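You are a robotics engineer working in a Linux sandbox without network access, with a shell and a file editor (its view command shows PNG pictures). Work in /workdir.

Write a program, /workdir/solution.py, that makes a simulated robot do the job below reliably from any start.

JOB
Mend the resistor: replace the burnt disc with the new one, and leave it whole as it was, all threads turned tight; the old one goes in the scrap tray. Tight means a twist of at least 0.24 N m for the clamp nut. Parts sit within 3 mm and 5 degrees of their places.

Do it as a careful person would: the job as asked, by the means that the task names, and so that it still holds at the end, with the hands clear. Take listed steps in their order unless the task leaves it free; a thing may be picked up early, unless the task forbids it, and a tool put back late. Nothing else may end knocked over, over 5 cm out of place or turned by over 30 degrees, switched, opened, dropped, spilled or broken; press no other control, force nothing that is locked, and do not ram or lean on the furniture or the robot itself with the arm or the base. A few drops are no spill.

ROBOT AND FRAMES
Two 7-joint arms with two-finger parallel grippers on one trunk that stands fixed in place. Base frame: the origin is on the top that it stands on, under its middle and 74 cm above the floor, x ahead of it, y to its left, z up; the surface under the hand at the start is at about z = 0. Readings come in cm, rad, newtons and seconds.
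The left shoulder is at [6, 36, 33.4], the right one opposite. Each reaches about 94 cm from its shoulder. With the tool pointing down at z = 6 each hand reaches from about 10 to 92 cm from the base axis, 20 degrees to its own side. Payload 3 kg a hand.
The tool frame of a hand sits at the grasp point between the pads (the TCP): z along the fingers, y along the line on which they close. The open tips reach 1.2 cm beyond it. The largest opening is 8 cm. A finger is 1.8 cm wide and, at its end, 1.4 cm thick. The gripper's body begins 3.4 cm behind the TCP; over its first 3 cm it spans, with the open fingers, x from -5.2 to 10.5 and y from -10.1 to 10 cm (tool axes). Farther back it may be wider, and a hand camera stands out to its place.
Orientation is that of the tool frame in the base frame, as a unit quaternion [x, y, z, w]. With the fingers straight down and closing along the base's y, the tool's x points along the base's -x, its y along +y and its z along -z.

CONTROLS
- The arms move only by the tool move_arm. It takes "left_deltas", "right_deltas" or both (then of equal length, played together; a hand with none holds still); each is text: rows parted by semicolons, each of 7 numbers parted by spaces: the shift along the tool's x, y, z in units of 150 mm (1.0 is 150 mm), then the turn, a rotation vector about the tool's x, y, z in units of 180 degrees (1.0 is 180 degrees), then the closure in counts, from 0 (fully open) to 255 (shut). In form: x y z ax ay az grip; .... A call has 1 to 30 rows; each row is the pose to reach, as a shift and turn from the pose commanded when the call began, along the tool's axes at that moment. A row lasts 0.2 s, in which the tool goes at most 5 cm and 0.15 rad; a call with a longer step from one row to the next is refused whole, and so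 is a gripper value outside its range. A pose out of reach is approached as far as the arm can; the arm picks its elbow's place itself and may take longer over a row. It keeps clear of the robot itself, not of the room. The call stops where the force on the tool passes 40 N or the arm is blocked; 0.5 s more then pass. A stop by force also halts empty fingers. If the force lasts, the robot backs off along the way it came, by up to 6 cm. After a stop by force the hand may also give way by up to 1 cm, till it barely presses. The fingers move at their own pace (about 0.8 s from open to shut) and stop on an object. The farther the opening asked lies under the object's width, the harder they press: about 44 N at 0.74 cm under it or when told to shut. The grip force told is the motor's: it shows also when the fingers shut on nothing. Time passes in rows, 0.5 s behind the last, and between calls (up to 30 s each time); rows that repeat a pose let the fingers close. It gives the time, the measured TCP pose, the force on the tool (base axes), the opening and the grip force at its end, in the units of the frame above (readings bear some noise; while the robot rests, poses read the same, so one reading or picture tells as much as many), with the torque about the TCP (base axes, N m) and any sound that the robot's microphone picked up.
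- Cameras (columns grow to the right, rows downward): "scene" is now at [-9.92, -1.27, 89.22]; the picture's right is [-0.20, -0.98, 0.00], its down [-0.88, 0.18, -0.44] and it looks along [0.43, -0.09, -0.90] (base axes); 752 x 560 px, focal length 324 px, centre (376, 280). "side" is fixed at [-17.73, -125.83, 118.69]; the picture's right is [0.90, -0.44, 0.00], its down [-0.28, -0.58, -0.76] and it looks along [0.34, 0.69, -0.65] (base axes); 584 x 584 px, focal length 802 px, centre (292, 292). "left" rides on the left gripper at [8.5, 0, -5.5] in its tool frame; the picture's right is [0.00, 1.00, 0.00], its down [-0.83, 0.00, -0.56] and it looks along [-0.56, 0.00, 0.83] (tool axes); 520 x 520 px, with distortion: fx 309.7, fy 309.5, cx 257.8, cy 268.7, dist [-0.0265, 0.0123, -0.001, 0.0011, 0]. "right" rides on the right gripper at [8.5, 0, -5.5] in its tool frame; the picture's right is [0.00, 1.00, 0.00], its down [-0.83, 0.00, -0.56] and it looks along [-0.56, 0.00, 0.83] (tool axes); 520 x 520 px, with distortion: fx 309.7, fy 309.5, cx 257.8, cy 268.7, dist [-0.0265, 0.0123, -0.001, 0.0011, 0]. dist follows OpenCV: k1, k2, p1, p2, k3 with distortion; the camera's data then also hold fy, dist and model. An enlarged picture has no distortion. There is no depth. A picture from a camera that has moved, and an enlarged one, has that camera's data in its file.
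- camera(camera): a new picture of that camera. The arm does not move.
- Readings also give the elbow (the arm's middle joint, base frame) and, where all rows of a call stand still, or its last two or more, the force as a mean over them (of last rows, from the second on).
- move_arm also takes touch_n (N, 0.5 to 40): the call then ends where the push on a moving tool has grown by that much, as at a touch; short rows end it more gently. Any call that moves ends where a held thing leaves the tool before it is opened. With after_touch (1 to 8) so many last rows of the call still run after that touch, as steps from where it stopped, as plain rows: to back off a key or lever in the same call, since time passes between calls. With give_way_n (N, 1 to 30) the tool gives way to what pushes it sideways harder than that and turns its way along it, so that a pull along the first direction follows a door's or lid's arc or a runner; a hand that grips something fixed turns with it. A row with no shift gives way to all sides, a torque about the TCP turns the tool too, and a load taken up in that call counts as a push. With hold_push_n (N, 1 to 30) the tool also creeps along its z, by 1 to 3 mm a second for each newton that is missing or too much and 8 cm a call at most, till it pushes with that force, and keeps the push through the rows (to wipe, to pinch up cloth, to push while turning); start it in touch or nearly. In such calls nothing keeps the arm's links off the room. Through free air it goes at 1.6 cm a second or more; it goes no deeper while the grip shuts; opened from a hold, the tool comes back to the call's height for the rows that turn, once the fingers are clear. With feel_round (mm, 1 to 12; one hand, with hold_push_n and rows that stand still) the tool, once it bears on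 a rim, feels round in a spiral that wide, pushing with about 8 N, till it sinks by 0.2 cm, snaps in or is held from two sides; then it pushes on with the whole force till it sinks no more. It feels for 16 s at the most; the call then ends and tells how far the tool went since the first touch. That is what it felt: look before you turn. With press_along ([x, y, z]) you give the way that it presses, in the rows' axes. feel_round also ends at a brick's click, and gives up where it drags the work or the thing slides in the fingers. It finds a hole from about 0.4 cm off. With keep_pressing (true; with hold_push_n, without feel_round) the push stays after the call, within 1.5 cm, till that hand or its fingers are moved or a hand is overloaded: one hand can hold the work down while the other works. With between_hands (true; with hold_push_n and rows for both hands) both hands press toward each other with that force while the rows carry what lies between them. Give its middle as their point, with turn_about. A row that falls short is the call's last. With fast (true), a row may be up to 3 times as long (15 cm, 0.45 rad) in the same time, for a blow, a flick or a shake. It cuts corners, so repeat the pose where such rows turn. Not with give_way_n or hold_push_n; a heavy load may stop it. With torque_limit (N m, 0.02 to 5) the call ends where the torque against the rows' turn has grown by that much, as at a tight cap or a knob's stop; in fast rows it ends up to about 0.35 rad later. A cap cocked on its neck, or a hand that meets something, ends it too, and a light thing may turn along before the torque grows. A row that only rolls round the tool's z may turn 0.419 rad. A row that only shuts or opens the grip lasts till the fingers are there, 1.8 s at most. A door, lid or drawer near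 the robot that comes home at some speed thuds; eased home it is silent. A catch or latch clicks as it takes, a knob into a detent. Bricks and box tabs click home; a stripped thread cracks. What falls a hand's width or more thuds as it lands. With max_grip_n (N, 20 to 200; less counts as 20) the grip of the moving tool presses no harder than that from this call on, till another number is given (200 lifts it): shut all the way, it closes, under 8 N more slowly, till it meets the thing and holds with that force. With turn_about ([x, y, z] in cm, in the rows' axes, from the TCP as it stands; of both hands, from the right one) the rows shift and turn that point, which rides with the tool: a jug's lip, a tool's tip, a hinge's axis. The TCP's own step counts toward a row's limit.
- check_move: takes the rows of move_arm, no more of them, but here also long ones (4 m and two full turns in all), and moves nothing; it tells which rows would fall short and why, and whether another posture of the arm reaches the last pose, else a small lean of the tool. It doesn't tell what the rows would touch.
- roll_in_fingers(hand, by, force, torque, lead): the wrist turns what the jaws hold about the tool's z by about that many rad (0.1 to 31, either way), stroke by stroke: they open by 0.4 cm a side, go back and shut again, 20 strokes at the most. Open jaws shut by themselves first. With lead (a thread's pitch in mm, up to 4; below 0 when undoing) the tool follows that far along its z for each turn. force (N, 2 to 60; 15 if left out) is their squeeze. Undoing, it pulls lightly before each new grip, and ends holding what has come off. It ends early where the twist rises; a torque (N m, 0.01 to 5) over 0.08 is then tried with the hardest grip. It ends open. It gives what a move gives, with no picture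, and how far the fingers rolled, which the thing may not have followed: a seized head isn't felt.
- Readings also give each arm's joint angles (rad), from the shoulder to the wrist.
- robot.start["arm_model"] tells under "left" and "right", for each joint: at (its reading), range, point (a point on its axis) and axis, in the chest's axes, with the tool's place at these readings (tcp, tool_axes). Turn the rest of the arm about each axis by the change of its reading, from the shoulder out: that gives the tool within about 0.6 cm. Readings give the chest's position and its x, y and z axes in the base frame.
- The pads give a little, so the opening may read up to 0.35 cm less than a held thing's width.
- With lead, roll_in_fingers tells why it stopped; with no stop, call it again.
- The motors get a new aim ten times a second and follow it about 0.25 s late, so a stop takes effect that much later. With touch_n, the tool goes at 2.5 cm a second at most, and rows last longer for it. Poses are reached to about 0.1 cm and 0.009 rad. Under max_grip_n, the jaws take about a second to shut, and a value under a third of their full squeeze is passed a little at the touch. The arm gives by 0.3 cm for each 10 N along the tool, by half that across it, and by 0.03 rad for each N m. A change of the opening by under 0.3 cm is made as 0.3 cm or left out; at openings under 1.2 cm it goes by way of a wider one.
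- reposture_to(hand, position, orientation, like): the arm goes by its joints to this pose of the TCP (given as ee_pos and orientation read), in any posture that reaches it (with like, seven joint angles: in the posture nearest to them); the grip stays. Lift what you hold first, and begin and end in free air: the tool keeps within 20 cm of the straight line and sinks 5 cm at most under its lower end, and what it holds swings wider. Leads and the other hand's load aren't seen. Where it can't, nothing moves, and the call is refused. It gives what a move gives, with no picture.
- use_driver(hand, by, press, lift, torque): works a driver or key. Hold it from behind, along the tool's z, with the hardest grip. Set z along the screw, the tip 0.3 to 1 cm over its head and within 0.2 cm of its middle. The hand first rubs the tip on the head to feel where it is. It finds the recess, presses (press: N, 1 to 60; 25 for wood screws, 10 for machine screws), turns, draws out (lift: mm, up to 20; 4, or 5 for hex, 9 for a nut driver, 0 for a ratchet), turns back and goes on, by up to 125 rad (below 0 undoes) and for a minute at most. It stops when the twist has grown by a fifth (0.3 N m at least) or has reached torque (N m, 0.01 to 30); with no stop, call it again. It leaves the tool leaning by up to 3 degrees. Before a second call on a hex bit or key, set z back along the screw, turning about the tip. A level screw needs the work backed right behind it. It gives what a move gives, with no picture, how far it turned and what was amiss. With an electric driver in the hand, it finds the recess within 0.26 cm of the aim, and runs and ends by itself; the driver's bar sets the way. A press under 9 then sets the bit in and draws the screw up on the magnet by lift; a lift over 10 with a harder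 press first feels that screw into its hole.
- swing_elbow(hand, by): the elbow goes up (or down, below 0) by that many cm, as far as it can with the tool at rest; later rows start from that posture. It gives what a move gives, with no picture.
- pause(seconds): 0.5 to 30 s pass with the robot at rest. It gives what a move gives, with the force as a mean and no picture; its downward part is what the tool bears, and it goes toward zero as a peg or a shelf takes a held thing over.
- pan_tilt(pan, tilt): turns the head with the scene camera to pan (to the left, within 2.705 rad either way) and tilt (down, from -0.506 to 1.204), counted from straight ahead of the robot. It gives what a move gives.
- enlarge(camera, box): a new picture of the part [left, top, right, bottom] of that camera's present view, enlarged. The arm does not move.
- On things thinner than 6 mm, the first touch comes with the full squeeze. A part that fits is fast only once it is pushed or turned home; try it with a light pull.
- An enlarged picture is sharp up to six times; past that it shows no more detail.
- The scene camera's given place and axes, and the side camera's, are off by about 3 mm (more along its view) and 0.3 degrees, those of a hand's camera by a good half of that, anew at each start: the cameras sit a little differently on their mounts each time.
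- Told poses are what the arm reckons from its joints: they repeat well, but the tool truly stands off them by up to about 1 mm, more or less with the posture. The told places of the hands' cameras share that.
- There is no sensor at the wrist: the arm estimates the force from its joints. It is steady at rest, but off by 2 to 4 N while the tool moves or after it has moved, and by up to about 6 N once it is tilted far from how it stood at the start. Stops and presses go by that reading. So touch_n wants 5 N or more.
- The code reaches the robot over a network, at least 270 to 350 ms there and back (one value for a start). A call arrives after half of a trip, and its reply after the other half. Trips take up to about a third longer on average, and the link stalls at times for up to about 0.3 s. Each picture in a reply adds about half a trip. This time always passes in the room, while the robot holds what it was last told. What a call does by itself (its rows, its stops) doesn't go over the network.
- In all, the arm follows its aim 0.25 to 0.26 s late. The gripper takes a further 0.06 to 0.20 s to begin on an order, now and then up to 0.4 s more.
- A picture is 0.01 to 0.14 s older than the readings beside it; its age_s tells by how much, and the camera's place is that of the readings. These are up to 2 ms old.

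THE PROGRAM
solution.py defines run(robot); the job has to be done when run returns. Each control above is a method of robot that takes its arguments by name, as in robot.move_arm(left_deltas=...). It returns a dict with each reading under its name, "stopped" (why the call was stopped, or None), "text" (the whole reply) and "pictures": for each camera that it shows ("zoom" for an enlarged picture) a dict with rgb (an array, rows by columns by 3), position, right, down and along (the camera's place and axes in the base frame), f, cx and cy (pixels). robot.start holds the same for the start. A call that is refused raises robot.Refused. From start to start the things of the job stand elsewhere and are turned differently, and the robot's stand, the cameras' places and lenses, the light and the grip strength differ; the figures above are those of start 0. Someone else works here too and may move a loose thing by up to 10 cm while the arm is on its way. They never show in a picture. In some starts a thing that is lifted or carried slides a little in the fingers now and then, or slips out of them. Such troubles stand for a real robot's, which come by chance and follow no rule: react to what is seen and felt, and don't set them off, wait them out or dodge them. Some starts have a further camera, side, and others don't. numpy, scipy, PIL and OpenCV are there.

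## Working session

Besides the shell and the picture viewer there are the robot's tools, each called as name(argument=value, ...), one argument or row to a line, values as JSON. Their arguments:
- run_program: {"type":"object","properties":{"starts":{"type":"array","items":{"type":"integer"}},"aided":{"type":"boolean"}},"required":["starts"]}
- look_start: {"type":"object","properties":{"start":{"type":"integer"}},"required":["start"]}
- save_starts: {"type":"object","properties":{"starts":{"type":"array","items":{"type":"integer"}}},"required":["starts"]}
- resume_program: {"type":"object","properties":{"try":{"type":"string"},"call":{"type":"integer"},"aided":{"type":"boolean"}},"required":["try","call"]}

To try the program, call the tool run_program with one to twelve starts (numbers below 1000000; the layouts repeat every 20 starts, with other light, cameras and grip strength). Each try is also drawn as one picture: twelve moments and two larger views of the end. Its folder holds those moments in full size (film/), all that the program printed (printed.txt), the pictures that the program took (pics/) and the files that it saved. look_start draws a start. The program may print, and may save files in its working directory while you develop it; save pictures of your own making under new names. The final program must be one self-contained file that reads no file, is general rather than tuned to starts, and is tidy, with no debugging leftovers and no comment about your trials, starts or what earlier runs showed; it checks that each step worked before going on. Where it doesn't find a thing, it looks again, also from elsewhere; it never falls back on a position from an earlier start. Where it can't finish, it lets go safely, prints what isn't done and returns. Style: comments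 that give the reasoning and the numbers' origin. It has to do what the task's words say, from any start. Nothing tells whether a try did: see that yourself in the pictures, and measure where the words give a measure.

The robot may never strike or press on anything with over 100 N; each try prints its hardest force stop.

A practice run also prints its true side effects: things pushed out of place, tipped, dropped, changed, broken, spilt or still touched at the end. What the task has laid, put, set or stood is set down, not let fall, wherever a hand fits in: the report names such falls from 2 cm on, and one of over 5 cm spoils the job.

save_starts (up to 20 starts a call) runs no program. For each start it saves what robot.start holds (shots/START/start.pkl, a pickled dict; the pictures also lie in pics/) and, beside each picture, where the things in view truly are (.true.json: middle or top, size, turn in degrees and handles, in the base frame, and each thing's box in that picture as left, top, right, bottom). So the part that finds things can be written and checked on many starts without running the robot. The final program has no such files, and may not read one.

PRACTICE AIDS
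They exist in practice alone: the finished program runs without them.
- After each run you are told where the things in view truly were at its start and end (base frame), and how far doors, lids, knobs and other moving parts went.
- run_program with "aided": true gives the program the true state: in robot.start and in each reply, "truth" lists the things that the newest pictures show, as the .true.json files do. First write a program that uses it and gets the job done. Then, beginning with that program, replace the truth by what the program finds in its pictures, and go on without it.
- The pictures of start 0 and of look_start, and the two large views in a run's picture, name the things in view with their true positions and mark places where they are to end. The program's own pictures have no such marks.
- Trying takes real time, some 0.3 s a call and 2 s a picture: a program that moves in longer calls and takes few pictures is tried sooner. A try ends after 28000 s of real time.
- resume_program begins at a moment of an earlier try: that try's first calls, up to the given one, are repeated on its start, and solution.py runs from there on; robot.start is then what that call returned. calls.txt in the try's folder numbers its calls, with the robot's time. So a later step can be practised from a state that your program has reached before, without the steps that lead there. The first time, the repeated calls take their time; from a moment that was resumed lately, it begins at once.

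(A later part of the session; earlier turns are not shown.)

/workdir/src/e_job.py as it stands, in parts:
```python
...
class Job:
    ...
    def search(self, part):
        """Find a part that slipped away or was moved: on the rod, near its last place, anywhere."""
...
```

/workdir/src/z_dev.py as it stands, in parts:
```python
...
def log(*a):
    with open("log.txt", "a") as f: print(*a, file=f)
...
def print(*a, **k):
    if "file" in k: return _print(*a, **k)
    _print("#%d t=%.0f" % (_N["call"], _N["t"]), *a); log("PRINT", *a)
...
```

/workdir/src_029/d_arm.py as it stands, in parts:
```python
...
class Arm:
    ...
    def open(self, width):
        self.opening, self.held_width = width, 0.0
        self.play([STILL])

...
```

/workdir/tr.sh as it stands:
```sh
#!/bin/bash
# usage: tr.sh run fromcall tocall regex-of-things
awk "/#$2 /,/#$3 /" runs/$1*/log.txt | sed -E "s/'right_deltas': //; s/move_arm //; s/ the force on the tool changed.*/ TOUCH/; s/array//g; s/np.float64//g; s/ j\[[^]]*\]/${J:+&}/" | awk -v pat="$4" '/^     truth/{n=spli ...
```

run_program(
  starts=[21,22,24,27,28,29,30,31,32,33,34,35],
  aided=true,
)

```text
start 21: the program ran to its end; ended at 571 s after 295 calls; force stops 0; side effects: none; picture: runs/031_start21/film.png
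truly, at the start (base frame, cm): blue disc middle [31.0, -10.5, 6.1], turned -90.0 degrees; cooling fin middle [31.0, -10.5, 7.9], turned -90.0 degrees; new disc middle [20.8, 7.2, 1.5], turned -10.0 degrees; cooling fin middle [31.0, -10.5, 11.5], turned -90.0 degrees; blue disc middle [31.0, -10.5, 13.3], turned -90.0 degrees; brass pressure plate middle [31.0, -10.5, 15.0], turned -90.0 degrees; clamp nut middle [31.0, -10.5, 16.5], turned -90.0 degrees; burnt disc middle [31.0, -10.5, 9.7], turned -90.0 degrees; pulse scrap top [33.0, -39.5, 0.4], turned -90.0 degrees; leaflet middle [54.8, -6.7, 13.3], turned -91.0 degrees; scrap tray middle [33.0, -39.5, 1.5], turned -90.0 degrees; resistor foot middle [31.0, -10.5, 8.5], turned -90.0 degrees
truly, at the end (base frame, cm): blue disc middle [31.0, -10.5, 6.1], turned -92.0 degrees; cooling fin middle [31.0, -10.5, 7.9], turned -93.0 degrees; new disc middle [31.0, -10.6, 9.7], turned -12.0 degrees; cooling fin middle [31.0, -10.6, 11.5], turned -108.0 degrees; blue disc middle [31.0, -10.6, 13.3], turned 12.0 degrees; brass pressure plate middle [31.0, -10.6, 15.0], turned -78.0 degrees; clamp nut middle [31.0, -10.5, 16.5], turned 0.0 degrees; burnt disc middle [34.0, -39.5, 1.5], turned -135.0 degrees; pulse scrap top [33.0, -39.5, 0.4], turned -90.0 degrees
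#295 t=571 The resistor is mended, and the burnt disc is in the scrap tray.
#295 t=571 end

start 22: the program ran to its end; ended at 558 s after 296 calls; force stops 0; side effects: none; picture: runs/031_start22/film.png
truly, at the start (base frame, cm): blue disc middle [26.0, -5.5, 6.1], turned -90.0 degrees; cooling fin middle [26.0, -5.5, 7.9], turned -90.0 degrees; new disc middle [19.2, 22.8, 1.5], turned 30.0 degrees; cooling fin middle [26.0, -5.5, 11.5], turned -90.0 degrees; blue disc middle [26.0, -5.5, 13.3], turned -90.0 degrees; brass pressure plate middle [26.0, -5.5, 15.0], turned -90.0 degrees; clamp nut middle [26.0, -5.5, 16.5], turned -90.0 degrees; burnt disc middle [26.0, -5.5, 9.7], turned -90.0 degrees; pulse scrap top [28.0, -34.5, 0.4], turned -90.0 degrees; leaflet middle [52.5, -15.7, 13.3], turned -76.0 degrees
truly, at the end (base frame, cm): blue disc middle [26.0, -5.5, 6.1], turned -90.0 degrees; cooling fin middle [26.0, -5.5, 7.9], turned -90.0 degrees; new disc middle [26.0, -5.5, 9.7], turned -17.0 degrees; cooling fin middle [26.0, -5.5, 11.5], turned 105.0 degrees; blue disc middle [26.0, -5.5, 13.3], turned -60.0 degrees; brass pressure plate middle [26.0, -5.5, 15.0], turned -91.0 degrees; clamp nut middle [26.0, -5.5, 16.5], turned 13.0 degrees; burnt disc middle [28.2, -34.6, 1.5], turned -150.0 degrees; pulse scrap top [28.0, -34.5, 0.4], turned -90.0 degrees
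#296 t=558 The resistor is mended, and the burnt disc is in the scrap tray.
#296 t=558 end

start 24: the program ran to its end; ended at 506 s after 269 calls; force stops 0; side effects: none; picture: runs/031_start24/film.png
truly, at the start (base frame, cm): blue disc middle [31.0, -0.5, 6.1], turned -90.0 degrees; cooling fin middle [31.0, -0.5, 7.9], turned -90.0 degrees; new disc middle [26.2, 24.8, 1.5], turned -33.0 degrees; cooling fin middle [31.0, -0.5, 11.5], turned -90.0 degrees; blue disc middle [31.0, -0.5, 13.3], turned -90.0 degrees; brass pressure plate middle [31.0, -0.5, 15.0], turned -90.0 degrees; clamp nut middle [31.0, -0.5, 16.5], turned -90.0 degrees; burnt disc middle [31.0, -0.5, 9.7], turned -90.0 degrees; pulse scrap top [33.0, -29.5, 0.4], turned -90.0 degrees; leaflet middle [55.8, 1.8, 13.3], turned -86.0 degrees; scrap tray middle [33.0, -29.5, 1.5], turned -90.0 degrees
truly, at the end (base frame, cm): blue disc middle [31.0, -0.5, 6.1], turned -90.0 degrees; cooling fin middle [31.0, -0.5, 7.9], turned -90.0 degrees; new disc middle [31.1, -0.5, 9.7], turned -34.0 degrees; cooling fin middle [31.1, -0.5, 11.5], turned -120.0 degrees; blue disc middle [31.0, -0.5, 13.3], turned 128.0 degrees; brass pressure plate middle [31.0, -0.5, 15.0], turned -79.0 degrees; clamp nut middle [31.0, -0.5, 16.5], turned 146.0 degrees; burnt disc middle [34.6, -29.5, 1.5], turned -55.0 degrees; pulse scrap top [33.0, -29.5, 0.4], turned -90.0 degrees
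#269 t=506 The resistor is mended, and the burnt disc is in the scrap tray.
#269 t=506 end

start 27: the program ran to its end; ended at 552 s after 277 calls; force stops 0; side effects: none; picture: runs/031_start27/film.png
truly, at the start (base frame, cm): blue disc middle [26.0, -0.5, 6.1], turned -90.0 degrees; cooling fin middle [26.0, -0.5, 7.9], turned -90.0 degrees; new disc middle [23.2, 16.5, 1.5], turned -25.0 degrees; cooling fin middle [26.0, -0.5, 11.5], turned -90.0 degrees; blue disc middle [26.0, -0.5, 13.3], turned -90.0 degrees; brass pressure plate middle [26.0, -0.5, 15.0], turned -90.0 degrees; clamp nut middle [26.0, -0.5, 16.5], turned -90.0 degrees; burnt disc middle [26.0, -0.5, 9.7], turned -90.0 degrees; pulse scrap top [28.0, -29.5, 0.4], turned -90.0 degrees; leaflet middle [51.6, -3.3, 13.3], turned -105.0 degrees
truly, at the end (base frame, cm): blue disc middle [26.0, -0.5, 6.1], turned -91.0 degrees; cooling fin middle [26.0, -0.5, 7.9], turned -91.0 degrees; new disc middle [26.0, -0.5, 9.7], turned -26.0 degrees; cooling fin middle [26.0, -0.5, 11.5], turned 44.0 degrees; blue disc middle [26.0, -0.5, 13.3], turned -86.0 degrees; brass pressure plate middle [26.0, -0.5, 15.0], turned -82.0 degrees; clamp nut middle [26.0, -0.5, 16.5], turned 16.0 degrees; burnt disc middle [27.9, -29.5, 1.5], turned 135.0 degrees; pulse scrap top [28.0, -29.5, 0.4], turned -90.0 degrees
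#277 t=552 The resistor is mended, and the burnt disc is in the scrap tray.
#277 t=552 end

start 28: the program ran to its end; ended at 531 s after 282 calls; force stops 0; side effects: none; picture: runs/031_start28/film.png
truly, at the start (base frame, cm): blue disc middle [26.0, 4.5, 6.1], turned -90.0 degrees; cooling fin middle [26.0, 4.5, 7.9], turned -90.0 degrees; new disc middle [25.9, 23.1, 1.5], turned 12.0 degrees; cooling fin middle [26.0, 4.5, 11.5], turned -90.0 degrees; blue disc middle [26.0, 4.5, 13.3], turned -90.0 degrees; brass pressure plate middle [26.0, 4.5, 15.0], turned -90.0 degrees; clamp nut middle [26.0, 4.5, 16.5], turned -90.0 degrees; burnt disc middle [26.0, 4.5, 9.7], turned -90.0 degrees; pulse scrap top [28.0, -24.5, 0.4], turned -90.0 degrees; leaflet middle [56.3, 3.8, 13.3], turned -93.0 degrees
truly, at the end (base frame, cm): blue disc middle [26.1, 4.5, 6.1], turned -90.0 degrees; cooling fin middle [26.1, 4.5, 7.9], turned -90.0 degrees; new disc middle [26.0, 4.4, 9.7], turned 12.0 degrees; cooling fin middle [26.1, 4.5, 11.5], turned -135.0 degrees; blue disc middle [26.1, 4.4, 13.3], turned -91.0 degrees; brass pressure plate middle [26.1, 4.5, 15.0], turned -91.0 degrees; clamp nut middle [26.1, 4.5, 16.5], turned 18.0 degrees; burnt disc middle [27.7, -24.6, 1.5], turned -29.0 degrees; pulse scrap top [28.0, -24.5, 0.4], turned -90.0 degrees
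#282 t=530 The resistor is mended, and the burnt disc is in the scrap tray.
#282 t=530 end

start 29: the program ran to its end; ended at 517 s after 300 calls; force stops 0; side effects: none; picture: runs/031_start29/film.png
truly, at the start (base frame, cm): blue disc middle [26.0, -0.5, 6.1], turned -90.0 degrees; cooling fin middle [26.0, -0.5, 7.9], turned -90.0 degrees; new disc middle [26.5, 19.7, 1.5], turned -20.0 degrees; cooling fin middle [26.0, -0.5, 11.5], turned -90.0 degrees; blue disc middle [26.0, -0.5, 13.3], turned -90.0 degrees; brass pressure plate middle [26.0, -0.5, 15.0], turned -90.0 degrees; clamp nut middle [26.0, -0.5, 16.5], turned -90.0 degrees; burnt disc middle [26.0, -0.5, 9.7], turned -90.0 degrees; pulse scrap top [28.0, -29.5, 0.4], turned -90.0 degrees; leaflet middle [49.9, -11.1, 13.3], turned -89.0 degrees
truly, at the end (base frame, cm): blue disc middle [26.0, -0.5, 6.1], turned -90.0 degrees; cooling fin middle [26.0, -0.5, 7.9], turned -90.0 degrees; new disc middle [26.0, -0.5, 9.7], turned -25.0 degrees; cooling fin middle [26.0, -0.5, 11.5], turned -91.0 degrees; blue disc middle [26.0, -0.4, 13.3], turned -91.0 degrees; brass pressure plate middle [26.0, -0.5, 15.0], turned -139.0 degrees; clamp nut middle [26.0, -0.5, 16.5], turned 35.0 degrees; burnt disc middle [27.7, -29.6, 1.5], turned 180.0 degrees; pulse scrap top [28.0, -29.5, 0.4], turned -90.0 degrees
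#300 t=516 The resistor is mended, and the burnt disc is in the scrap tray.
#300 t=516 end

start 30: the program ran to its end; ended at 565 s after 310 calls; force stops 0; side effects: none; picture: runs/031_start30/film.png
truly, at the start (base frame, cm): blue disc middle [31.0, -0.5, 6.1], turned -90.0 degrees; cooling fin middle [31.0, -0.5, 7.9], turned -90.0 degrees; new disc middle [22.3, 28.9, 1.5], turned -30.0 degrees; cooling fin middle [31.0, -0.5, 11.5], turned -90.0 degrees; blue disc middle [31.0, -0.5, 13.3], turned -90.0 degrees; brass pressure plate middle [31.0, -0.5, 15.0], turned -90.0 degrees; clamp nut middle [31.0, -0.5, 16.5], turned -90.0 degrees; burnt disc middle [31.0, -0.5, 9.7], turned -90.0 degrees; pulse scrap top [33.0, -29.5, 0.4], turned -90.0 degrees; leaflet middle [57.8, 4.7, 13.3], turned -83.0 degrees; scrap tray middle [33.0, -29.5, 1.5], turned -90.0 degrees
truly, at the end (base frame, cm): blue disc middle [31.0, -0.5, 6.1], turned -90.0 degrees; cooling fin middle [31.0, -0.5, 7.9], turned -90.0 degrees; new disc middle [31.0, -0.5, 9.7], turned -30.0 degrees; cooling fin middle [31.0, -0.5, 11.5], turned -179.0 degrees; blue disc middle [31.0, -0.5, 13.3], turned -90.0 degrees; brass pressure plate middle [31.0, -0.5, 15.0], turned -70.0 degrees; clamp nut middle [31.0, -0.5, 16.5], turned 149.0 degrees; burnt disc middle [32.9, -29.5, 1.5], turned -106.0 degrees; pulse scrap top [33.0, -29.5, 0.4], turned -90.0 degrees
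#199 t=340 Setback: the clamp nut is not where it was.
#310 t=565 The resistor is mended, and the burnt disc is in the scrap tray.
#310 t=565 end

start 31: the program ran to its end; ended at 559 s after 287 calls; force stops 0; side effects: none; picture: runs/031_start31/film.png
truly, at the start (base frame, cm): blue disc middle [31.0, -5.5, 6.1], turned -90.0 degrees; cooling fin middle [31.0, -5.5, 7.9], turned -90.0 degrees; new disc middle [19.9, 21.0, 1.5], turned -28.0 degrees; cooling fin middle [31.0, -5.5, 11.5], turned -90.0 degrees; blue disc middle [31.0, -5.5, 13.3], turned -90.0 degrees; brass pressure plate middle [31.0, -5.5, 15.0], turned -90.0 degrees; clamp nut middle [31.0, -5.5, 16.5], turned -90.0 degrees; burnt disc middle [31.0, -5.5, 9.7], turned -90.0 degrees; pulse scrap top [33.0, -34.5, 0.4], turned -90.0 degrees; leaflet middle [54.9, -16.6, 13.3], turned -100.0 degrees; scrap tray middle [33.0, -34.5, 1.5], turned -90.0 degrees
truly, at the end (base frame, cm): blue disc middle [30.8, -5.5, 6.1], turned -90.0 degrees; cooling fin middle [30.8, -5.5, 7.9], turned -90.0 degrees; new disc middle [30.8, -5.5, 9.7], turned -74.0 degrees; cooling fin middle [30.9, -5.5, 11.5], turned 75.0 degrees; blue disc middle [30.8, -5.5, 13.3], turned -90.0 degrees; brass pressure plate middle [30.8, -5.5, 15.0], turned -29.0 degrees; clamp nut middle [30.9, -5.5, 16.5], turned -82.0 degrees; burnt disc middle [31.8, -35.3, 1.5], turned 166.0 degrees; pulse scrap top [33.0, -34.5, 0.4], turned -90.0 degrees
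#287 t=559 The resistor is mended, and the burnt disc is in the scrap tray.
#287 t=559 end

start 32: the program ran to its end; ended at 562 s after 291 calls; force stops 0; side effects: none; picture: runs/031_start32/film.png
truly, at the start (base frame, cm): blue disc middle [31.0, -5.5, 6.1], turned -90.0 degrees; cooling fin middle [31.0, -5.5, 7.9], turned -90.0 degrees; new disc middle [35.1, 17.8, 1.5], turned 14.0 degrees; cooling fin middle [31.0, -5.5, 11.5], turned -90.0 degrees; blue disc middle [31.0, -5.5, 13.3], turned -90.0 degrees; brass pressure plate middle [31.0, -5.5, 15.0], turned -90.0 degrees; clamp nut middle [31.0, -5.5, 16.5], turned -90.0 degrees; burnt disc middle [31.0, -5.5, 9.7], turned -90.0 degrees; pulse scrap top [33.0, -34.5, 0.4], turned -90.0 degrees; leaflet middle [59.5, -10.2, 13.3], turned -94.0 degrees; spares dish middle [35.1, 17.8, 0.8], turned -76.0 degrees; resistor foot middle [31.0, -5.5, 8.5], turned -90.0 degrees
truly, at the end (base frame, cm): blue disc middle [31.0, -5.5, 6.1], turned -90.0 degrees; cooling fin middle [31.0, -5.5, 7.9], turned -90.0 degrees; new disc middle [31.1, -5.4, 9.7], turned 14.0 degrees; cooling fin middle [31.0, -5.5, 11.5], turned 149.0 degrees; blue disc middle [31.0, -5.5, 13.3], turned -91.0 degrees; brass pressure plate middle [31.1, -5.5, 15.0], turned -104.0 degrees; clamp nut middle [31.0, -5.5, 16.5], turned -138.0 degrees; burnt disc middle [34.6, -34.3, 1.5], turned -59.0 degrees; pulse scrap top [33.0, -34.5, 0.4], turned -90.0 degrees
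#291 t=562 The resistor is mended, and the burnt disc is in the scrap tray.
#291 t=562 end

start 33: the program ran to its end; ended at 533 s after 279 calls; force stops 2, the hardest at 43 N; side effects: none; picture: runs/031_start33/film.png
truly, at the start (base frame, cm): blue disc middle [26.0, 4.5, 6.1], turned -90.0 degrees; cooling fin middle [26.0, 4.5, 7.9], turned -90.0 degrees; new disc middle [34.8, 36.5, 1.5], turned -1.0 degrees; cooling fin middle [26.0, 4.5, 11.5], turned -90.0 degrees; blue disc middle [26.0, 4.5, 13.3], turned -90.0 degrees; brass pressure plate middle [26.0, 4.5, 15.0], turned -90.0 degrees; clamp nut middle [26.0, 4.5, 16.5], turned -90.0 degrees; burnt disc middle [26.0, 4.5, 9.7], turned -90.0 degrees; pulse scrap top [28.0, -24.5, 0.4], turned -90.0 degrees; leaflet middle [52.6, -1.1, 13.3], turned -97.0 degrees; spares dish middle [34.8, 36.5, 0.8], turned -91.0 degrees
truly, at the end (base frame, cm): blue disc middle [26.0, 4.4, 6.1], turned -87.0 degrees; cooling fin middle [26.0, 4.4, 7.9], turned -87.0 degrees; new disc middle [26.0, 4.4, 9.7], turned -1.0 degrees; cooling fin middle [26.0, 4.4, 11.5], turned 78.0 degrees; blue disc middle [26.0, 4.4, 13.3], turned -117.0 degrees; brass pressure plate middle [26.0, 4.4, 15.0], turned 111.0 degrees; clamp nut middle [26.0, 4.4, 16.6], turned -27.0 degrees; burnt disc middle [27.7, -24.8, 1.5], turned -177.0 degrees; pulse scrap top [28.0, -24.5, 0.4], turned -90.0 degrees; resistor foot middle [26.0, 4.4, 8.5], turned -87.0 degrees; leaflet middle [52.6, -1.1, 13.3], turned -97.0 degrees; scrap tray middle [28.0, -24.5, 1.5], turned -90.0 degrees; spares dish middle [34.8, 36.5, 0.8], turned -91.0 degrees
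#129 t=258 Setback: the arm was stopped (stopped in row 5 (right hand): the arm was blocked (arm near the robot's body); the commanded pose is now the measured one).
#278 t=533 Traceback (most recent call last):
  File "solution.py", line 1387, in run
    try: _run(_Proxy(robot))
         ~~~~^^^^^^^^^^^^^^^
  File "solution.py", line 1304, in run
    job.mend()
    ~~~~~~~~^^
  File "solution.py", line 757, in mend
    self.persist(self.tighten)
    ~~~~~~~~~~~~^^^^^^^^^^^^^^
  File "solution.py", line 771, in persist
    return step(*arguments)
  File "solution.py", line 1360, in _audited
    _tighten(self)
    ~~~~~~~~^^^^^^
  File "solution.py", line 1346, in inner
    out = fn(self, *a, **k)
  File "solution.py", line 1272, in tighten
    if (twist is None or twist > TWIST_DOUBT) and self.comes_tight():
                                                  ~~~~~~~~~~~~~~~~^^
  File "solution.py", line 1346, in inner
    out = fn(self, *a, **k)
  File "solution.py", line 1255, in comes_tight
    if np.maximum(twists - TIGHT, 0).sum() > 3 * TWIST_DOUBT:
                  ~~~~~~~^~~~~~~
TypeError: unsupported operand type(s) for -: 'NoneType' and 'float'

#278 t=533 end

start 34: the program ran to its end; ended at 568 s after 310 calls; force stops 0; side effects: none; picture: runs/031_start34/film.png
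truly, at the start (base frame, cm): blue disc middle [31.0, -0.5, 6.1], turned -90.0 degrees; cooling fin middle [31.0, -0.5, 7.9], turned -90.0 degrees; new disc middle [22.6, 25.6, 1.5], turned 32.0 degrees; cooling fin middle [31.0, -0.5, 11.5], turned -90.0 degrees; blue disc middle [31.0, -0.5, 13.3], turned -90.0 degrees; brass pressure plate middle [31.0, -0.5, 15.0], turned -90.0 degrees; clamp nut middle [31.0, -0.5, 16.5], turned -90.0 degrees; burnt disc middle [31.0, -0.5, 9.7], turned -90.0 degrees; pulse scrap top [33.0, -29.5, 0.4], turned -90.0 degrees; leaflet middle [54.6, -0.1, 13.3], turned -78.0 degrees; scrap tray middle [33.0, -29.5, 1.5], turned -90.0 degrees; resistor foot middle [31.0, -0.5, 8.5], turned -90.0 degrees
truly, at the end (base frame, cm): blue disc middle [31.0, -0.4, 6.1], turned -93.0 degrees; cooling fin middle [31.0, -0.4, 7.9], turned -93.0 degrees; new disc middle [31.0, -0.5, 9.7], turned -20.0 degrees; cooling fin middle [31.0, -0.5, 11.5], turned 37.0 degrees; blue disc middle [31.0, -0.5, 13.3], turned 131.0 degrees; brass pressure plate middle [31.0, -0.5, 15.0], turned -82.0 degrees; clamp nut middle [31.0, -0.4, 16.5], turned 119.0 degrees; burnt disc middle [32.7, -29.4, 1.5], turned -180.0 degrees; pulse scrap top [33.0, -29.5, 0.4], turned -90.0 degrees
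#310 t=568 The resistor is mended, and the burnt disc is in the scrap tray.
#310 t=568 end

start 35: the program ran to its end; ended at 836 s after 412 calls; force stops 0; side effects: none; picture: runs/031_start35/film.png
truly, at the start (base frame, cm): blue disc middle [31.0, -0.5, 6.1], turned -90.0 degrees; cooling fin middle [31.0, -0.5, 7.9], turned -90.0 degrees; new disc middle [41.3, 26.5, 1.5], turned -1.0 degrees; cooling fin middle [31.0, -0.5, 11.5], turned -90.0 degrees; blue disc middle [31.0, -0.5, 13.3], turned -90.0 degrees; brass pressure plate middle [31.0, -0.5, 15.0], turned -90.0 degrees; clamp nut middle [31.0, -0.5, 16.5], turned -90.0 degrees; burnt disc middle [31.0, -0.5, 9.7], turned -90.0 degrees; pulse scrap top [33.0, -29.5, 0.4], turned -90.0 degrees; leaflet middle [61.9, -7.2, 13.3], turned -89.0 degrees; spares dish middle [41.3, 26.5, 0.8], turned -91.0 degrees
truly, at the end (base frame, cm): blue disc middle [30.9, -0.4, 6.1], turned -84.0 degrees; cooling fin middle [30.9, -0.4, 7.9], turned -84.0 degrees; new disc middle [30.8, -0.5, 9.7], turned -1.0 degrees; cooling fin middle [30.9, -0.4, 11.5], turned 36.0 degrees; blue disc middle [30.9, -0.4, 13.3], turned -84.0 degrees; brass pressure plate middle [30.9, -0.4, 15.0], turned 154.0 degrees; clamp nut middle [9.8, 3.7, 1.0], turned -54.0 degrees; burnt disc middle [33.1, -29.4, 1.5], turned -174.0 degrees; pulse scrap top [33.0, -29.5, 0.4], turned -90.0 degrees
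#202 t=378 Setback: the fingers did not get round the clamp nut.
#210 t=394 Setback: the clamp nut is not where it was.
#243 t=466 Setback: the clamp nut could not be found.
#276 t=538 Setback: the clamp nut could not be found.
#309 t=610 Setback: the clamp nut could not be found.
#342 t=683 Setback: the clamp nut could not be found.
#375 t=755 Setback: the clamp nut could not be found.
#408 t=828 Setback: the clamp nut could not be found.
#412 t=836 Stopped: a step failed 8 times. Not done: the clamp nut is not on the rod; the nut is not known to be tight.
#412 t=836 end
```

```bash
cd /workdir && J=1 W=250 ./tr.sh 031_start33 255 279 "clamp nut|6.1]" 2>/dev/null; echo ......; J=1 W=250 ./tr.sh 031_start33 120 136 "burnt" 2>/dev/null
```

```text
  #255 490.1 {'14 rows', 'torque_limit': 0.5} p[25.98, 4.43, 17.44] F[-3.1, -2.2, 1.2] Tz -0.11 w3.3 j[-0.84  0.04  1.94  2.56 -0.07  0.6   1.91]  ['stops so far: 1']
        T; blue disc [26.0, 4.4, 6.1] -88.0 t0; clamp nut [26.0, 4.4, 16.7] 52.0 t0
  #256 491.8 {'1 rows'} p[26.01, 4.44, 17.54] F[-0.9, -1.7, 1.0] Tz -0.17 w4.2 j[-0.84  0.05  1.94  2.55 -0.08  0.61  1.91]  ['stops so far: 1']
        T; blue disc [26.0, 4.4, 6.1] -88.0 t0; clamp nut [26.0, 4.4, 16.7] 53.0 t0
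   stroke -> 0.06000000000000001
stroke(288.0, False)
  #257 495.5 {'14 rows'} p[25.99, 4.41, 17.55] F[-0.3, -0.3, 0.1] Tz -0.15 w4.2 j[-0.51  0.47  1.57  2.51 -0.7   0.76 -2.68]  ['stops so far: 1']
  #258 496.8 {'1 rows'} p[25.99, 4.41, 17.46] F[-0.4, -0.3, 0.5] Tz -0.2 w4.2 j[-0.5   0.46  1.56  2.51 -0.7   0.76 -2.67]  ['stops so far: 1']
  #259 498.0 {'1 rows'} p[25.97, 4.41, 17.45] F[-0.8, -0.1, 0.3] Tz -0.2 w3.3 j[-0.5   0.46  1.56  2.51 -0.7   0.76 -2.67]  ['stops so far: 1']
  #260 503.4 {'14 rows', 'torque_limit': 0.5} p[25.98, 4.44, 17.33] F[-1.7, 3.1, 0.6] Tz -0.13 w3.3 j[-0.83  0.03  1.93  2.55 -0.06  0.6   1.9 ]  ['stops so far: 1']
        T; blue disc [26.0, 4.4, 6.1] -88.0 t0; clamp nut [26.0, 4.4, 16.6] 125.0 t0
  #261 505.1 {'1 rows'} p[26.0, 4.44, 17.43] F[-1.2, 0.8, 0.2] Tz -0.15 w4.2 j[-0.83  0.04  1.93  2.55 -0.07  0.61  1.9 ]  ['stops so far: 1']
   stroke -> 0.01999999999999999
stroke(146.25427762618853, False)
  #262 508.8 {'14 rows'} p[25.98, 4.47, 17.42] F[-0.7, -0.6, 0.6] Tz -0.11 w4.2 j[-0.5   0.44  1.56  2.52 -0.68  0.74 -2.69]  ['stops so far: 1']
  #263 509.9 {'1 rows'} p[26.02, 4.35, 17.3] F[-0.8, -0.1, 1.1] Tz -0.08 w4.2 j[-0.5   0.45  1.56  2.52 -0.68  0.74 -2.69]  ['stops so far: 1']
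  #264 511.6 {'1 rows'} p[25.99, 4.41, 17.37] F[-1.1, -0.4, 1.1] Tz -0.15 w3.3 j[-0.5   0.45  1.56  2.52 -0.68  0.74 -2.69]  ['stops so far: 1']
  #265 514.1 {'8 rows', 'torque_limit': 0.5} p[25.97, 4.42, 17.3] F[-1.9, -0.7, 0.0] Tz -0.06 w3.3 j[-0.72  0.04  1.82  2.55 -0.08  0.6  -0.56]  ['stops so far: 1']
        T; blue disc [26.0, 4.4, 6.1] -88.0 t0; clamp nut [26.0, 4.4, 16.6] -21.0 t0
  #266 515.4 {'1 rows'} p[26.0, 4.46, 17.41] F[-0.1, 0.6, -0.4] Tz -0.08 w4.29 j[-0.71  0.05  1.81  2.55 -0.07  0.61 -0.56]  ['stops so far: 1']
   stroke -> 0.020000000000000004
stroke(140.0, True)
  #267 516.7 {'2 rows'} p[25.99, 4.45, 17.41] F[0.0, 0.5, -0.4] Tz -0.09 w4.29 j[-0.71  0.05  1.81  2.55 -0.07  0.61 -0.56]  ['stops so far: 1']
  #268 517.7 {'1 rows'} p[25.98, 4.33, 17.22] F[-0.2, 0.5, -0.3] Tz 0.02 w4.29 j[-0.72  0.05  1.82  2.56 -0.1   0.59 -0.54]  ['stops so far: 1']
  #269 519.5 {'1 rows'} p[25.98, 4.34, 17.23] F[-0.4, 0.1, 0.2] Tz 0.01 w3.3 j[-0.72  0.05  1.82  2.56 -0.1   0.59 -0.54]  ['stops so far: 1']
  #270 521.6 {'30 rows', 'hold_push_n': 15.0, 'torque_limit': 0.35} p[25.98, 4.47, 17.0] F[-1.3, -2.3, 1.9] Tz 0.09 w3.27 j[-0.68  0.02  1.79  2.56 -0.04  0.58 -0.57] stopped in row 7 (right hand): the force on the tool passed its limit at 40 N (the 
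        T; blue disc [26.0, 4.4, 6.1] -87.0 t0; clamp nut [26.0, 4.4, 16.6] -19.0 t0
  #271 522.7 {'1 rows'} p[25.98, 4.47, 17.0] F[-1.1, -2.1, 1.2] Tz 0.1 w3.27 j[-0.68  0.02  1.78  2.56 -0.04  0.58 -0.57]  ['stops so far: 2, the hardest at 40 N']
  #272 524.0 {'1 rows'} p[25.99, 4.46, 17.1] F[-0.4, 0.2, -0.4] Tz 0.13 w4.29 j[-0.68  0.03  1.79  2.56 -0.06  0.59 -0.56]  ['stops so far: 2, the hardest at 40 N']
comes_tight()
stroke(12.0)
  #273 525.3 {'2 rows'} p[25.99, 4.45, 17.09] F[-0.5, 0.3, -0.3] Tz 0.12 w4.29 j[-0.68  0.03  1.79  2.56 -0.06  0.59 -0.56]  ['stops so far: 2, the hardest at 40 N']
  #274 526.4 {'1 rows'} p[25.97, 4.47, 17.26] F[-0.4, 0.5, -1.1] Tz 0.11 w4.29 j[-0.69  0.05  1.79  2.56 -0.09  0.59 -0.54]  ['stops so far: 2, the hardest at 40 N']
  #275 527.6 {'1 rows'} p[25.97, 4.47, 17.26] F[0.4, 1.0, -1.0] Tz 0.13 w3.27 j[-0.69  0.05  1.79  2.56 -0.09  0.59 -0.54]  ['stops so far: 2, the hardest at 40 N']
  #276 530.3 {'8 rows', 'hold_push_n': 15.0} p[26.02, 4.63, 16.97] F[-6.1, -8.4, 7.3] Tz -0.08 w3.24 j[-0.6  -0.01  1.72  2.55  0.02  0.6  -0.41] stopped in row 8 (right hand): the force on the tool passed its limit at 43 N (the readings are from aft
        T; blue disc [26.0, 4.4, 6.1] -87.0 t0; clamp nut [26.0, 4.4, 16.6] -27.0 t0
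  #277 531.4 {'1 rows'} p[25.97, 4.58, 16.97] F[-2.0, 2.4, -2.2] Tz -0.03 w3.24 j[-0.59  0.    1.71  2.55 -0.01  0.59 -0.39]  ['stops so far: 3, the hardest at 43 N']
  #278 533.1 {'1 rows'} p[25.98, 4.61, 16.97] F[-1.3, -0.3, 0.1] Tz 0.0 w4.23 j[-0.59 -0.    1.71  2.55  0.    0.59 -0.4 ]  ['stops so far: 3, the hardest at 43 N']
PRINT Traceback (most recent call last):
  File "solution.py", line 1387, in run
    try: _run(_Proxy(robot))
         ~~~~^^^^^^^^^^^^^^^
  File "solution.py", line 1304, in run
    job.mend()
    ~~~~~~~~^^
  File "solution.py", line 757, in mend
    self.persist(self.tighten)
    ~~~~~~~~~~~~^^^^^^^^^^^^^^
  File "solution.py", line 771, in persist
    return step(*arguments)
  File "solution.py", line 1360, in _audited
    _tighten(self)
    ~~~~~~~~^^^^^^
  File "solution.py", line 1346, in inner
    out = fn(self, *a, **k)
  File "solution.py", line 1272, in tighten
    if (twist is None or twist > TWIST_DOUBT) and self.comes_tight():
                                                  ~~~~~~~~~~~~~~~~^^
  File "solution.py", line 1346, in inner
    out = fn(self, *a, **k)
  File "solution.py", line 1255, in comes_tight
    if np.maximum(twists - TIGHT, 0).sum() > 3 * TWIST_DOUBT:
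                  ~~~~~~~^~~~~~~
TypeError: unsupported operand type(s) for -: 'NoneType' and 'float'

PRINT end
......
  #120 236.7 {'3 rows'} p[25.96, 4.41, 22.49] F[-0.5, -1.3, 2.2] Tz 0.1 w5.85 j[-0.1   0.77  1.59  2.25 -1.13  1.72 -0.37]  
        T; burnt disc [26.0, 4.4, 9.7] -88.0 t0
measure_rod()
  #121 enlarge {'camera': 'right', 'box': [187, 263, 328, 404]} 
     fits [([26.032, 4.384, -0.012], (0.95)), ([25.493, 4.612, -0.0], (0.29))]
     refine [26.032, 4.385, -0.0] [0.0, 0.0, 1.0] 0.89
   rod [26.032, 4.385, 0.0]
close_on(burnt disc, Pose(point=([26.03,  4.39, 10.5 ]), yaw=(137.61790795516885), lean=37.0))
  #122 238.4 {'1 rows'} p[26.06, 4.43, 22.48] F[-1.1, -1.4, 1.7] Tz 0.09 w5.85 j[-0.11  0.77  1.59  2.25 -1.13  1.71 -0.37]  
  #123 244.1 {'3 rows', 'touch_n': 6.0} p[25.99, 4.32, 10.48] F[-1.5, -1.5, 2.7] Tz -0.03 w5.85 j[ 0.09  0.89  1.28  2.27 -1.31  1.58 -0.24]  
  #124 246.1 {'1 rows'} p[26.0, 4.32, 10.49] F[-1.4, -1.5, 3.0] Tz 0.0 w4.26 j[ 0.09  0.89  1.28  2.27 -1.31  1.58 -0.24]  
  #125 250.5 {'3 rows', 'touch_n': 8.0} p[26.07, 4.29, 19.46] F[-0.7, -1.8, 0.3] Tz -0.18 w4.26 j[-0.06  0.77  1.51  2.27 -1.16  1.66 -0.34]  
        T; burnt disc [26.0, 4.3, 18.7] -88.0 t0
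scrap(burnt disc)
  #126 check_move {'21 rows'} every row is in reach
  #127 253.8 {'8 rows'} p[28.16, -15.48, 22.49] F[-1.4, 0.4, 0.1] Tz 0.12 w4.26 j[-0.94  0.95  1.94  2.63 -0.91  1.72  0.06]  
        T; burnt disc [28.2, -15.3, 21.7] -133.0 t7
  #128 enlarge {'camera': 'right', 'box': [118, 67, 397, 346]} 
set_down(burnt disc, Pose(point=([ 27.93, -23.3 ,   2.6 ]), yaw=(92.61715711993614), lean=30.0))
  #129 257.6 {'5 rows'} p[27.81, -23.39, 7.43] F[-2.8, -1.3, 0.0] Tz 0.21 w4.26 j[-0.91  0.14  1.55  2.9  -0.85  0.79 -0.19] stopped in row 5 (right hand): the arm was blocked (arm near the robot's body); the commanded pose is now the measured one ['
        T; burnt disc [27.8, -23.2, 6.7] -133.0 t7
PRINT Setback: the arm was stopped (stopped in row 5 (right hand): the arm was blocked (arm near the robot's body); the commanded pose is now the measured one).
free_the_hand()
survey()
go_home()
  #130 check_move {'11 rows'} every row is in reach
  #131 262.6 {'17 rows'} p[36.03, -54.05, 43.99] F[-0.8, 0.5, -2.6] Tz 0.06 w4.26 j[-2.13  0.71  2.09  2.01 -0.52  2.19  0.13]  ['stops so far: 1']
        T; burnt disc [36.1, -54.1, 43.2] 135.0 t0
  #132 enlarge {'camera': 'scene', 'box': [148, 79, 645, 449]} 
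    Solid(centre=([27. ,  4.5,  0. ]), yaw=(2.0), size=(10.0, 13.0, 1.0), radius=0.0, hollow=False) Solid(centre=([ 28.5, -24. ,   0. ]), yaw=(-90.0), size=(12.0, 13.0, 3.0), radius=0.0, hollow=True) Solid(centre=([35.5, 36.5,  0. ]), yaw=(-1.0), siz
#132 t=263
bring(burnt disc, tray)
scrap(burnt disc)
  #133 check_move {'21 rows'} every row is in reach
  #134 268.9 {'12 rows'} p[33.3, -18.83, 22.5] F[-1.5, -1.2, -2.8] Tz -0.18 w4.26 j[-1.49  0.4   2.12  2.55 -0.38  1.37  0.11]  ['stops so far: 1']
        T; burnt disc [33.4, -18.7, 21.7] -178.0 t8
  #135 enlarge {'camera': 'right', 'box': [119, 82, 397, 360]} 
        T; burnt disc [33.4, -18.7, 21.8] -178.0 t8
set_down(burnt disc, Pose(point=([ 27.8, -24.8,   2.6]), yaw=(47.61715711993614), lean=30.0))
  #136 271.4 {'5 rows'} p[27.81, -24.96, 6.12] F[-1.5, -1.7, 0.5] Tz 0.0 w4.26 j[-1.39 -0.2   2.03  2.85  0.1   0.72 -0.32]  ['stops so far: 1']
```

```bash
cd /workdir && W=230 ./tr.sh 031_start35 196 244 "clamp nut" 2>/dev/null; grep -n "set_down(clamp" runs/031_start35/log.txt
```

```text
  #196 enlarge {'camera': 'right', 'box': [161, 164, 355, 359]} 
        T; clamp nut [19.1, 2.5, 1.0] -51.0 t0
     fits [([30.914, -0.404, -0.018], (0.9)), ([31.411, -0.444, 0.002], (0.44))]
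     refine [30.825, -0.456, -0.0] [0.0, 0.0, 1.0] 0.85
   rod [30.914, -0.404, 0.0]
#196 t=367
bring(clamp nut, rod)
pick_up(clamp nut, 0.0)
  #197 check_move {'21 rows'} every row is in reach
  #198 370.7 {'8 rows'} p[19.05, 2.44, 8.55] F[-1.7, -1.3, 2.0] Tz -0.09 w4.68  
locate(clamp nut)
  #199 enlarge {'camera': 'right', 'box': [176, 184, 340, 349]} 
     fits [([19.06, 2.454, -0.02], (0.96)), ([18.967, 2.439, 0.133], (0.93))]
   -> mat [19.06  2.45  0.  ]
close_on(clamp nut, Pose(point=([19.06,  2.45,  1.65]), yaw=(9.01217471705641), lean=0.0))
  #200 372.4 {'1 rows'} p[19.09, 2.47, 8.59] F[-2.1, -0.9, 2.0] Tz -0.02 w4.68  
  #201 376.1 {'2 rows', 'touch_n': 6.0} p[19.08, 2.51, 1.7] F[-0.6, -1.5, 2.5] Tz -0.02 w4.68  
        T; clamp nut [9.8, 3.7, 1.0] -54.0 t0
  #202 377.8 {'1 rows'} p[19.07, 2.5, 1.7] F[-0.7, -1.4, 2.4] Tz -0.02 w0.0  
PRINT Setback: the fingers did not get round the clamp nut.
free_the_hand()
  #203 379.4 {'1 rows'} p[19.07, 2.51, 1.69] F[-0.7, -1.4, 2.4] Tz -0.02 w6.82  
survey()
go_home()
  #204 check_move {'11 rows'} every row is in reach
  #205 385.3 {'20 rows'} p[36.32, -54.1, 43.69] F[-1.1, -1.0, 0.6] Tz -0.13 w6.82  
  #206 386.9 reposture_to {'hand': 'right', 'position': [36.0, -54.0, 44.0], 'like': [0.075, -0.016, 0.079, 1.997, 0.0, 1.159, 0.152], 'orientation': [0.0, 1.0, 0.0, 6.123233995736766e-17]} p[36.01, -54.01, 44.0] F[-2.2, -1.1, -1.
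  #207 enlarge {'camera': 'scene', 'box': [184, 141, 564, 425]} 
    Solid(centre=([30.5, -0.3,  0. ]), yaw=(6.0), size=(10.0, 13.0, 1.0), radius=0.0, hollow=False) Solid(centre=([ 32.7, -29.5,   0. ]), yaw=(1.0), size=(12.0, 13.0, 3.0), radius=0.0, hollow=True) Solid(centre=([40.7, 26.8,  0. ]
#207 t=387
bring(clamp nut, rod)
pick_up(clamp nut, 0.0)
  #208 check_move {'21 rows'} every row is in reach
  #209 393.9 {'19 rows'} p[19.4, 2.33, 8.38] F[-3.5, 0.3, 1.4] Tz -0.05 w4.7  
locate(clamp nut)
  #210 enlarge {'camera': 'right', 'box': [174, 175, 343, 345]} 
     fits [([22.008, 4.703, -0.216], (0.15)), ([22.272, 4.681, -0.46], (0.14))]
PRINT Setback: the clamp nut is not where it was.
free_the_hand()
  #211 396.1 {'1 rows'} p[19.4, 2.37, 8.38] F[-3.5, 0.4, 1.3] Tz -0.05 w6.82  
survey()
go_home()
  #212 check_move {'11 rows'} every row is in reach
  #213 401.1 {'19 rows'} p[35.87, -54.02, 43.99] F[-1.7, -0.3, -2.2] Tz -0.16 w6.82  
  #214 402.5 reposture_to {'hand': 'right', 'position': [36.0, -54.0, 44.0], 'like': [0.075, -0.016, 0.079, 1.997, 0.0, 1.159, 0.152], 'orientation': [0.0, 1.0, 0.0, 6.123233995736766e-17]} p[36.01, -53.98, 43.97] F[-0.5, 0.3, 0.3
  #215 enlarge {'camera': 'scene', 'box': [184, 141, 564, 425]} 
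    Solid(centre=([30.3, -0.3,  0. ]), yaw=(4.0), size=(10.0, 13.0, 1.0), radius=0.0, hollow=False) Solid(centre=([ 32.7, -29.5,   0. ]), yaw=(1.0), size=(12.0, 13.0, 3.0), radius=0.0, hollow=True) Solid(centre=([40.5, 26.8,  0. ]
#215 t=402
bring(clamp nut, rod)
search(clamp nut)
fell_on_rod(clamp nut)
pose_at_rod(clamp nut, 15.6)
   pose_at_rod -> Pose(point=([30.91, -0.4 , 17.25]), yaw=(237.0121747170564), lean=0.0)
  #216 409.6 {'23 rows'} p[32.27, -15.94, 28.79] F[-1.5, -0.5, 1.8] Tz -0.02 w6.82  
  #217 412.5 {'10 rows'} p[30.96, -0.41, 22.47] F[-0.9, -1.3, 1.6] Tz -0.13 w6.82  
shows_on_rod(Kind(radius=1.66, height=1.9, drums=((1.0, 0.0, 0.5), (1.66, 0.5, 1.9)), rings=((1.66, 0.5), (1.66, 1.9), (0.41, 1.9)), colour='dark', hold=1.65), 16.35)
  #218 enlarge {'camera': 'right', 'box': [149, 175, 365, 390]} 
     fits [([31.471, 0.49, 16.323], (0.37)), ([31.629, 0.699, 16.81], (0.34))]
   shows_on_rod -> False
   fell_on_rod -> False
go_home()
  #219 check_move {'11 rows'} every row is in reach
  #220 418.9 {'23 rows'} p[34.52, -38.5, 37.74] F[-0.5, -1.6, 0.6] Tz -0.13 w6.82  
  #221 421.8 {'10 rows'} p[36.1, -53.98, 44.08] F[-2.9, 0.4, 0.0] Tz -0.13 w6.82  
  #222 422.9 reposture_to {'hand': 'right', 'position': [36.0, -54.0, 44.0], 'like': [0.075, -0.016, 0.079, 1.997, 0.0, 1.159, 0.152], 'orientation': [0.0, 1.0, 0.0, 6.123233995736766e-17]} p[35.95, -53.96, 44.0] F[-2.5, -0.7, 0.0
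  #223 enlarge {'camera': 'scene', 'box': [298, 278, 435, 379]} 
     fits [([8.96, 3.835, 0.599], (0.86)), ([9.017, 3.848, 0.329], (0.86))]
  #224 426.4 {'9 rows'} p[38.17, -25.0, 40.15] F[-2.2, -1.7, -0.3] Tz -0.13 w6.82  
  #225 enlarge {'camera': 'right', 'box': [323, 88, 520, 285]} 
     fits [([9.956, 3.691, 0.01], (0.86)), ([10.126, 3.492, 0.342], (0.86))]
  #226 429.6 {'8 rows'} p[37.92, -0.02, 40.08] F[-1.7, 0.2, 2.0] Tz -0.05 w6.82  
  #227 enlarge {'camera': 'right', 'box': [174, 92, 371, 289]} 
     fits [([9.965, 3.724, -0.017], (0.93)), ([10.052, 3.71, 0.154], (0.93))]
  #228 432.6 {'7 rows'} p[38.05, 21.99, 39.96] F[-1.3, 0.8, 0.7] Tz 0.13 w6.82  
  #229 enlarge {'camera': 'right', 'box': [39, 90, 236, 288]} 
     fits [([9.911, 3.698, -0.188], (0.85)), ([10.006, 3.769, -0.003], (0.85))]
fell_on_rod(clamp nut)
pose_at_rod(clamp nut, 15.6)
   pose_at_rod -> Pose(point=([30.91, -0.4 , 17.25]), yaw=(237.0121747170564), lean=0.0)
  #230 438.8 {'23 rows'} p[33.17, 6.65, 27.94] F[-2.7, 0.7, 0.6] Tz -0.13 w6.82  
  #231 441.8 {'11 rows'} p[30.88, -0.37, 22.5] F[-2.2, -0.9, 0.4] Tz -0.1 w6.82  
shows_on_rod(Kind(radius=1.66, height=1.9, drums=((1.0, 0.0, 0.5), (1.66, 0.5, 1.9)), rings=((1.66, 0.5), (1.66, 1.9), (0.41, 1.9)), colour='dark', hold=1.65), 16.35)
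  #232 enlarge {'camera': 'right', 'box': [151, 175, 366, 390]} 
     fits [([31.508, 0.443, 16.339], (0.35)), ([31.438, 0.351, 16.139], (0.3))]
   shows_on_rod -> False
   fell_on_rod -> False
go_home()
  #233 check_move {'11 rows'} every row is in reach
  #234 448.3 {'23 rows'} p[34.74, -38.46, 37.78] F[-2.8, -0.2, -0.4] Tz -0.14 w6.82  
  #235 451.2 {'10 rows'} p[36.12, -53.93, 44.03] F[-0.6, 0.4, 0.8] Tz -0.19 w6.82  
  #236 453.3 reposture_to {'hand': 'right', 'position': [36.0, -54.0, 44.0], 'like': [0.075, -0.016, 0.079, 1.997, 0.0, 1.159, 0.152], 'orientation': [0.0, 1.0, 0.0, 6.123233995736766e-17]} p[35.97, -54.0, 43.99] F[-1.5, -0.8, -1.
  #237 enlarge {'camera': 'scene', 'box': [184, 141, 564, 425]} 
     fits [([9.234, 3.887, -0.604], (0.96)), ([9.173, 3.875, -0.339], (0.95))]
  #238 458.0 {'9 rows'} p[37.9, -24.99, 39.84] F[-2.8, 0.8, 1.1] Tz 0.07 w6.82  
  #239 enlarge {'camera': 'right', 'box': [0, 0, 520, 520]} 
     fits [([9.682, 4.103, -0.6], (0.98)), ([9.861, 3.889, -0.24], (0.97))]
  #240 461.9 {'8 rows'} p[37.99, 0.03, 40.03] F[-0.8, -0.5, 0.6] Tz -0.09 w6.82  
  #241 enlarge {'camera': 'right', 'box': [0, 0, 520, 520]} 
     fits [([9.846, 3.773, -0.293], (0.97)), ([9.911, 3.763, -0.161], (0.97))]
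  #242 465.8 {'7 rows'} p[38.04, 21.95, 40.02] F[-2.4, -0.4, 0.9] Tz -0.06 w6.82  
  #243 enlarge {'camera': 'right', 'box': [0, 0, 520, 520]} 
     fits [([9.827, 3.684, -0.298], (0.97)), ([9.883, 3.727, -0.185], (0.97))]
PRINT Setback: the clamp nut could not be found.
free_the_hand()
  #244 468.3 {'1 rows'} p[38.04, 21.93, 40.01] F[-2.4, -0.4, 0.8] Tz -0.07 w6.82  
133:set_down(clamp nut, Pose(point=array([19.02,  2.51,  1.65]), yaw=np.float64(128.82705778321693), lean=0.0))
```

```bash
cd /workdir && cat > foot.py <<'EOF'
import re,sys,glob
for d in sorted(glob.glob('runs/'+sys.argv[1]+'_start*')):
    last=None; step=''; call=''; out=[]
    for l in open(d+'/log.txt'):
        if re.match(r'[a-z_]+\(',l): step=l.split(',')[0].strip()[:28]
        elif l.startswith('  #'): call=l.split()[0]
        elif l.startswith('     truth'):
            m=re.search(r'blue disc \[([-\d.]+), ([-\d.]+), 6.1\] ([-\d.]+)',l)
            if m:
                cur=tuple(map(float,m.groups()))
                if last and (abs(cur[2]-last[2])>=2 or abs(cur[0]-last[0])+abs(cur[1]-last[1])>0.25): out.append(f'{call} {step} {last}->{cur}')
                last=cur
    print(d,out)
EOF
python3 foot.py 030; python3 foot.py 031; W=230 ./tr.sh 031_start30 196 212 "clamp nut" 2>/dev/null | head -30; grep -l "is not where it was\|did not get round" runs/*/printed.txt | xargs grep -H "is not where it was\|did not get round" | cut -c1-140
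```

```text
runs/030_start17 []
runs/030_start18 []
runs/030_start20 []
runs/030_start23 []
runs/030_start25 []
runs/030_start26 []
runs/031_start21 []
runs/031_start22 []
runs/031_start24 []
runs/031_start27 []
runs/031_start28 []
runs/031_start29 []
runs/031_start30 []
runs/031_start31 []
runs/031_start32 []
runs/031_start33 ['#20 close_on(clamp nut (26.0, 4.5, -90.0)->(26.0, 4.4, -88.0)']
runs/031_start34 ['#240 stroke(288.0 (30.9, -0.5, -91.0)->(31.0, -0.4, -94.0)']
runs/031_start35 ['#20 close_on(clamp nut (31.0, -0.5, -90.0)->(31.2, -0.6, -86.0)', '#25 close_on(clamp nut (31.2, -0.6, -86.0)->(30.8, -0.1, -85.0)', '#29 close_on(clamp nut (30.8, -0.1, -85.0)->(31.2, -0.7, -81.0)', '#32 close_on(clamp nut (31.2, -0.7, -81.0)->(30.8, -0.5, -84.0)']
  #196 enlarge {'camera': 'right', 'box': [160, 167, 354, 361]} 
        T; clamp nut [19.0, 2.5, 1.0] -52.0 t0
     fits [([31.057, -0.513, -0.0], (0.83)), ([31.582, 0.006, 0.001], (0.3))]
     refine [31.067, -0.514, 0.0] [0.0, 0.0, 1.0] 0.8
   rod [31.067, -0.514, 0.0]
#196 t=337
bring(clamp nut, rod)
pick_up(clamp nut, 0.0)
  #197 check_move {'21 rows'} every row is in reach
  #198 340.3 {'9 rows'} p[19.04, 2.55, 8.69] F[-0.3, 3.2, -0.1] Tz -0.13 w4.67  
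        T; clamp nut [21.6, 7.7, 1.0] -52.0 t0
locate(clamp nut)
  #199 enlarge {'camera': 'right', 'box': [176, 181, 340, 345]} 
        T; clamp nut [22.6, 9.6, 1.0] -52.0 t0
     fits [([21.587, 3.683, 0.001], (0.01)), ([22.081, 3.87, -0.443], (0.01))]
PRINT Setback: the clamp nut is not where it was.
free_the_hand()
  #200 342.2 {'1 rows'} p[19.04, 2.55, 8.68] F[-0.3, 3.9, -0.5] Tz -0.11 w6.87  
survey()
go_home()
  #201 check_move {'11 rows'} every row is in reach
  #202 347.1 {'19 rows'} p[35.65, -54.12, 43.89] F[1.9, 3.4, -0.2] Tz -0.12 w6.87  
  #203 348.4 reposture_to {'hand': 'right', 'position': [36.0, -54.0, 44.0], 'like': [0.094, -0.361, 0.168, 2.344, 0.065, 1.154, 0.227], 'orientation': [0.0, 1.0, 0.0, 6.123233995736766e-17]} p[36.02, -53.95, 43.99] F[0.9, 2.4, 1.
  #204 enlarge {'camera': 'scene', 'box': [167, 108, 615, 441]} 
    Solid(centre=([31. , -0.9,  0. ]), yaw=(2.0), size=(10.0, 13.0, 1.0), radius=0.0, hollow=False) Solid(centre=([ 33., -30.,   0.]), yaw=(0.0), size=(12.0, 13.0, 3.0), radius=0.0, hollow=True) Solid(centre=([21.8, 28.7,  0. ]), 
#204 t=348
bring(clamp nut, rod)
search(clamp nut)
fell_on_rod(clamp nut)
pose_at_rod(clamp nut, 15.6)
runs/018_start0/printed.txt:#165 t=350 Setback: the pressure plate is not where it was.
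runs/024_start14/printed.txt:#134 t=262 Setback: the fingers did not get round the new disc.
runs/024_start9/printed.txt:#193 t=329 Setback: the fingers did not get round the top disc.
runs/024_start9/printed.txt:#203 t=348 Setback: the top disc is not where it was.
runs/030_start17/printed.txt:#183 t=323 Setback: the pressure plate is not where it was.
runs/030_start20/printed.txt:#133 t=264 Setback: the new disc is not where it was.
runs/031_start30/printed.txt:#199 t=340 Setback: the clamp nut is not where it was.
runs/031_start35/printed.txt:#202 t=378 Setback: the fingers did not get round the clamp nut.
runs/031_start35/printed.txt:#210 t=394 Setback: the clamp nut is not where it was.
```

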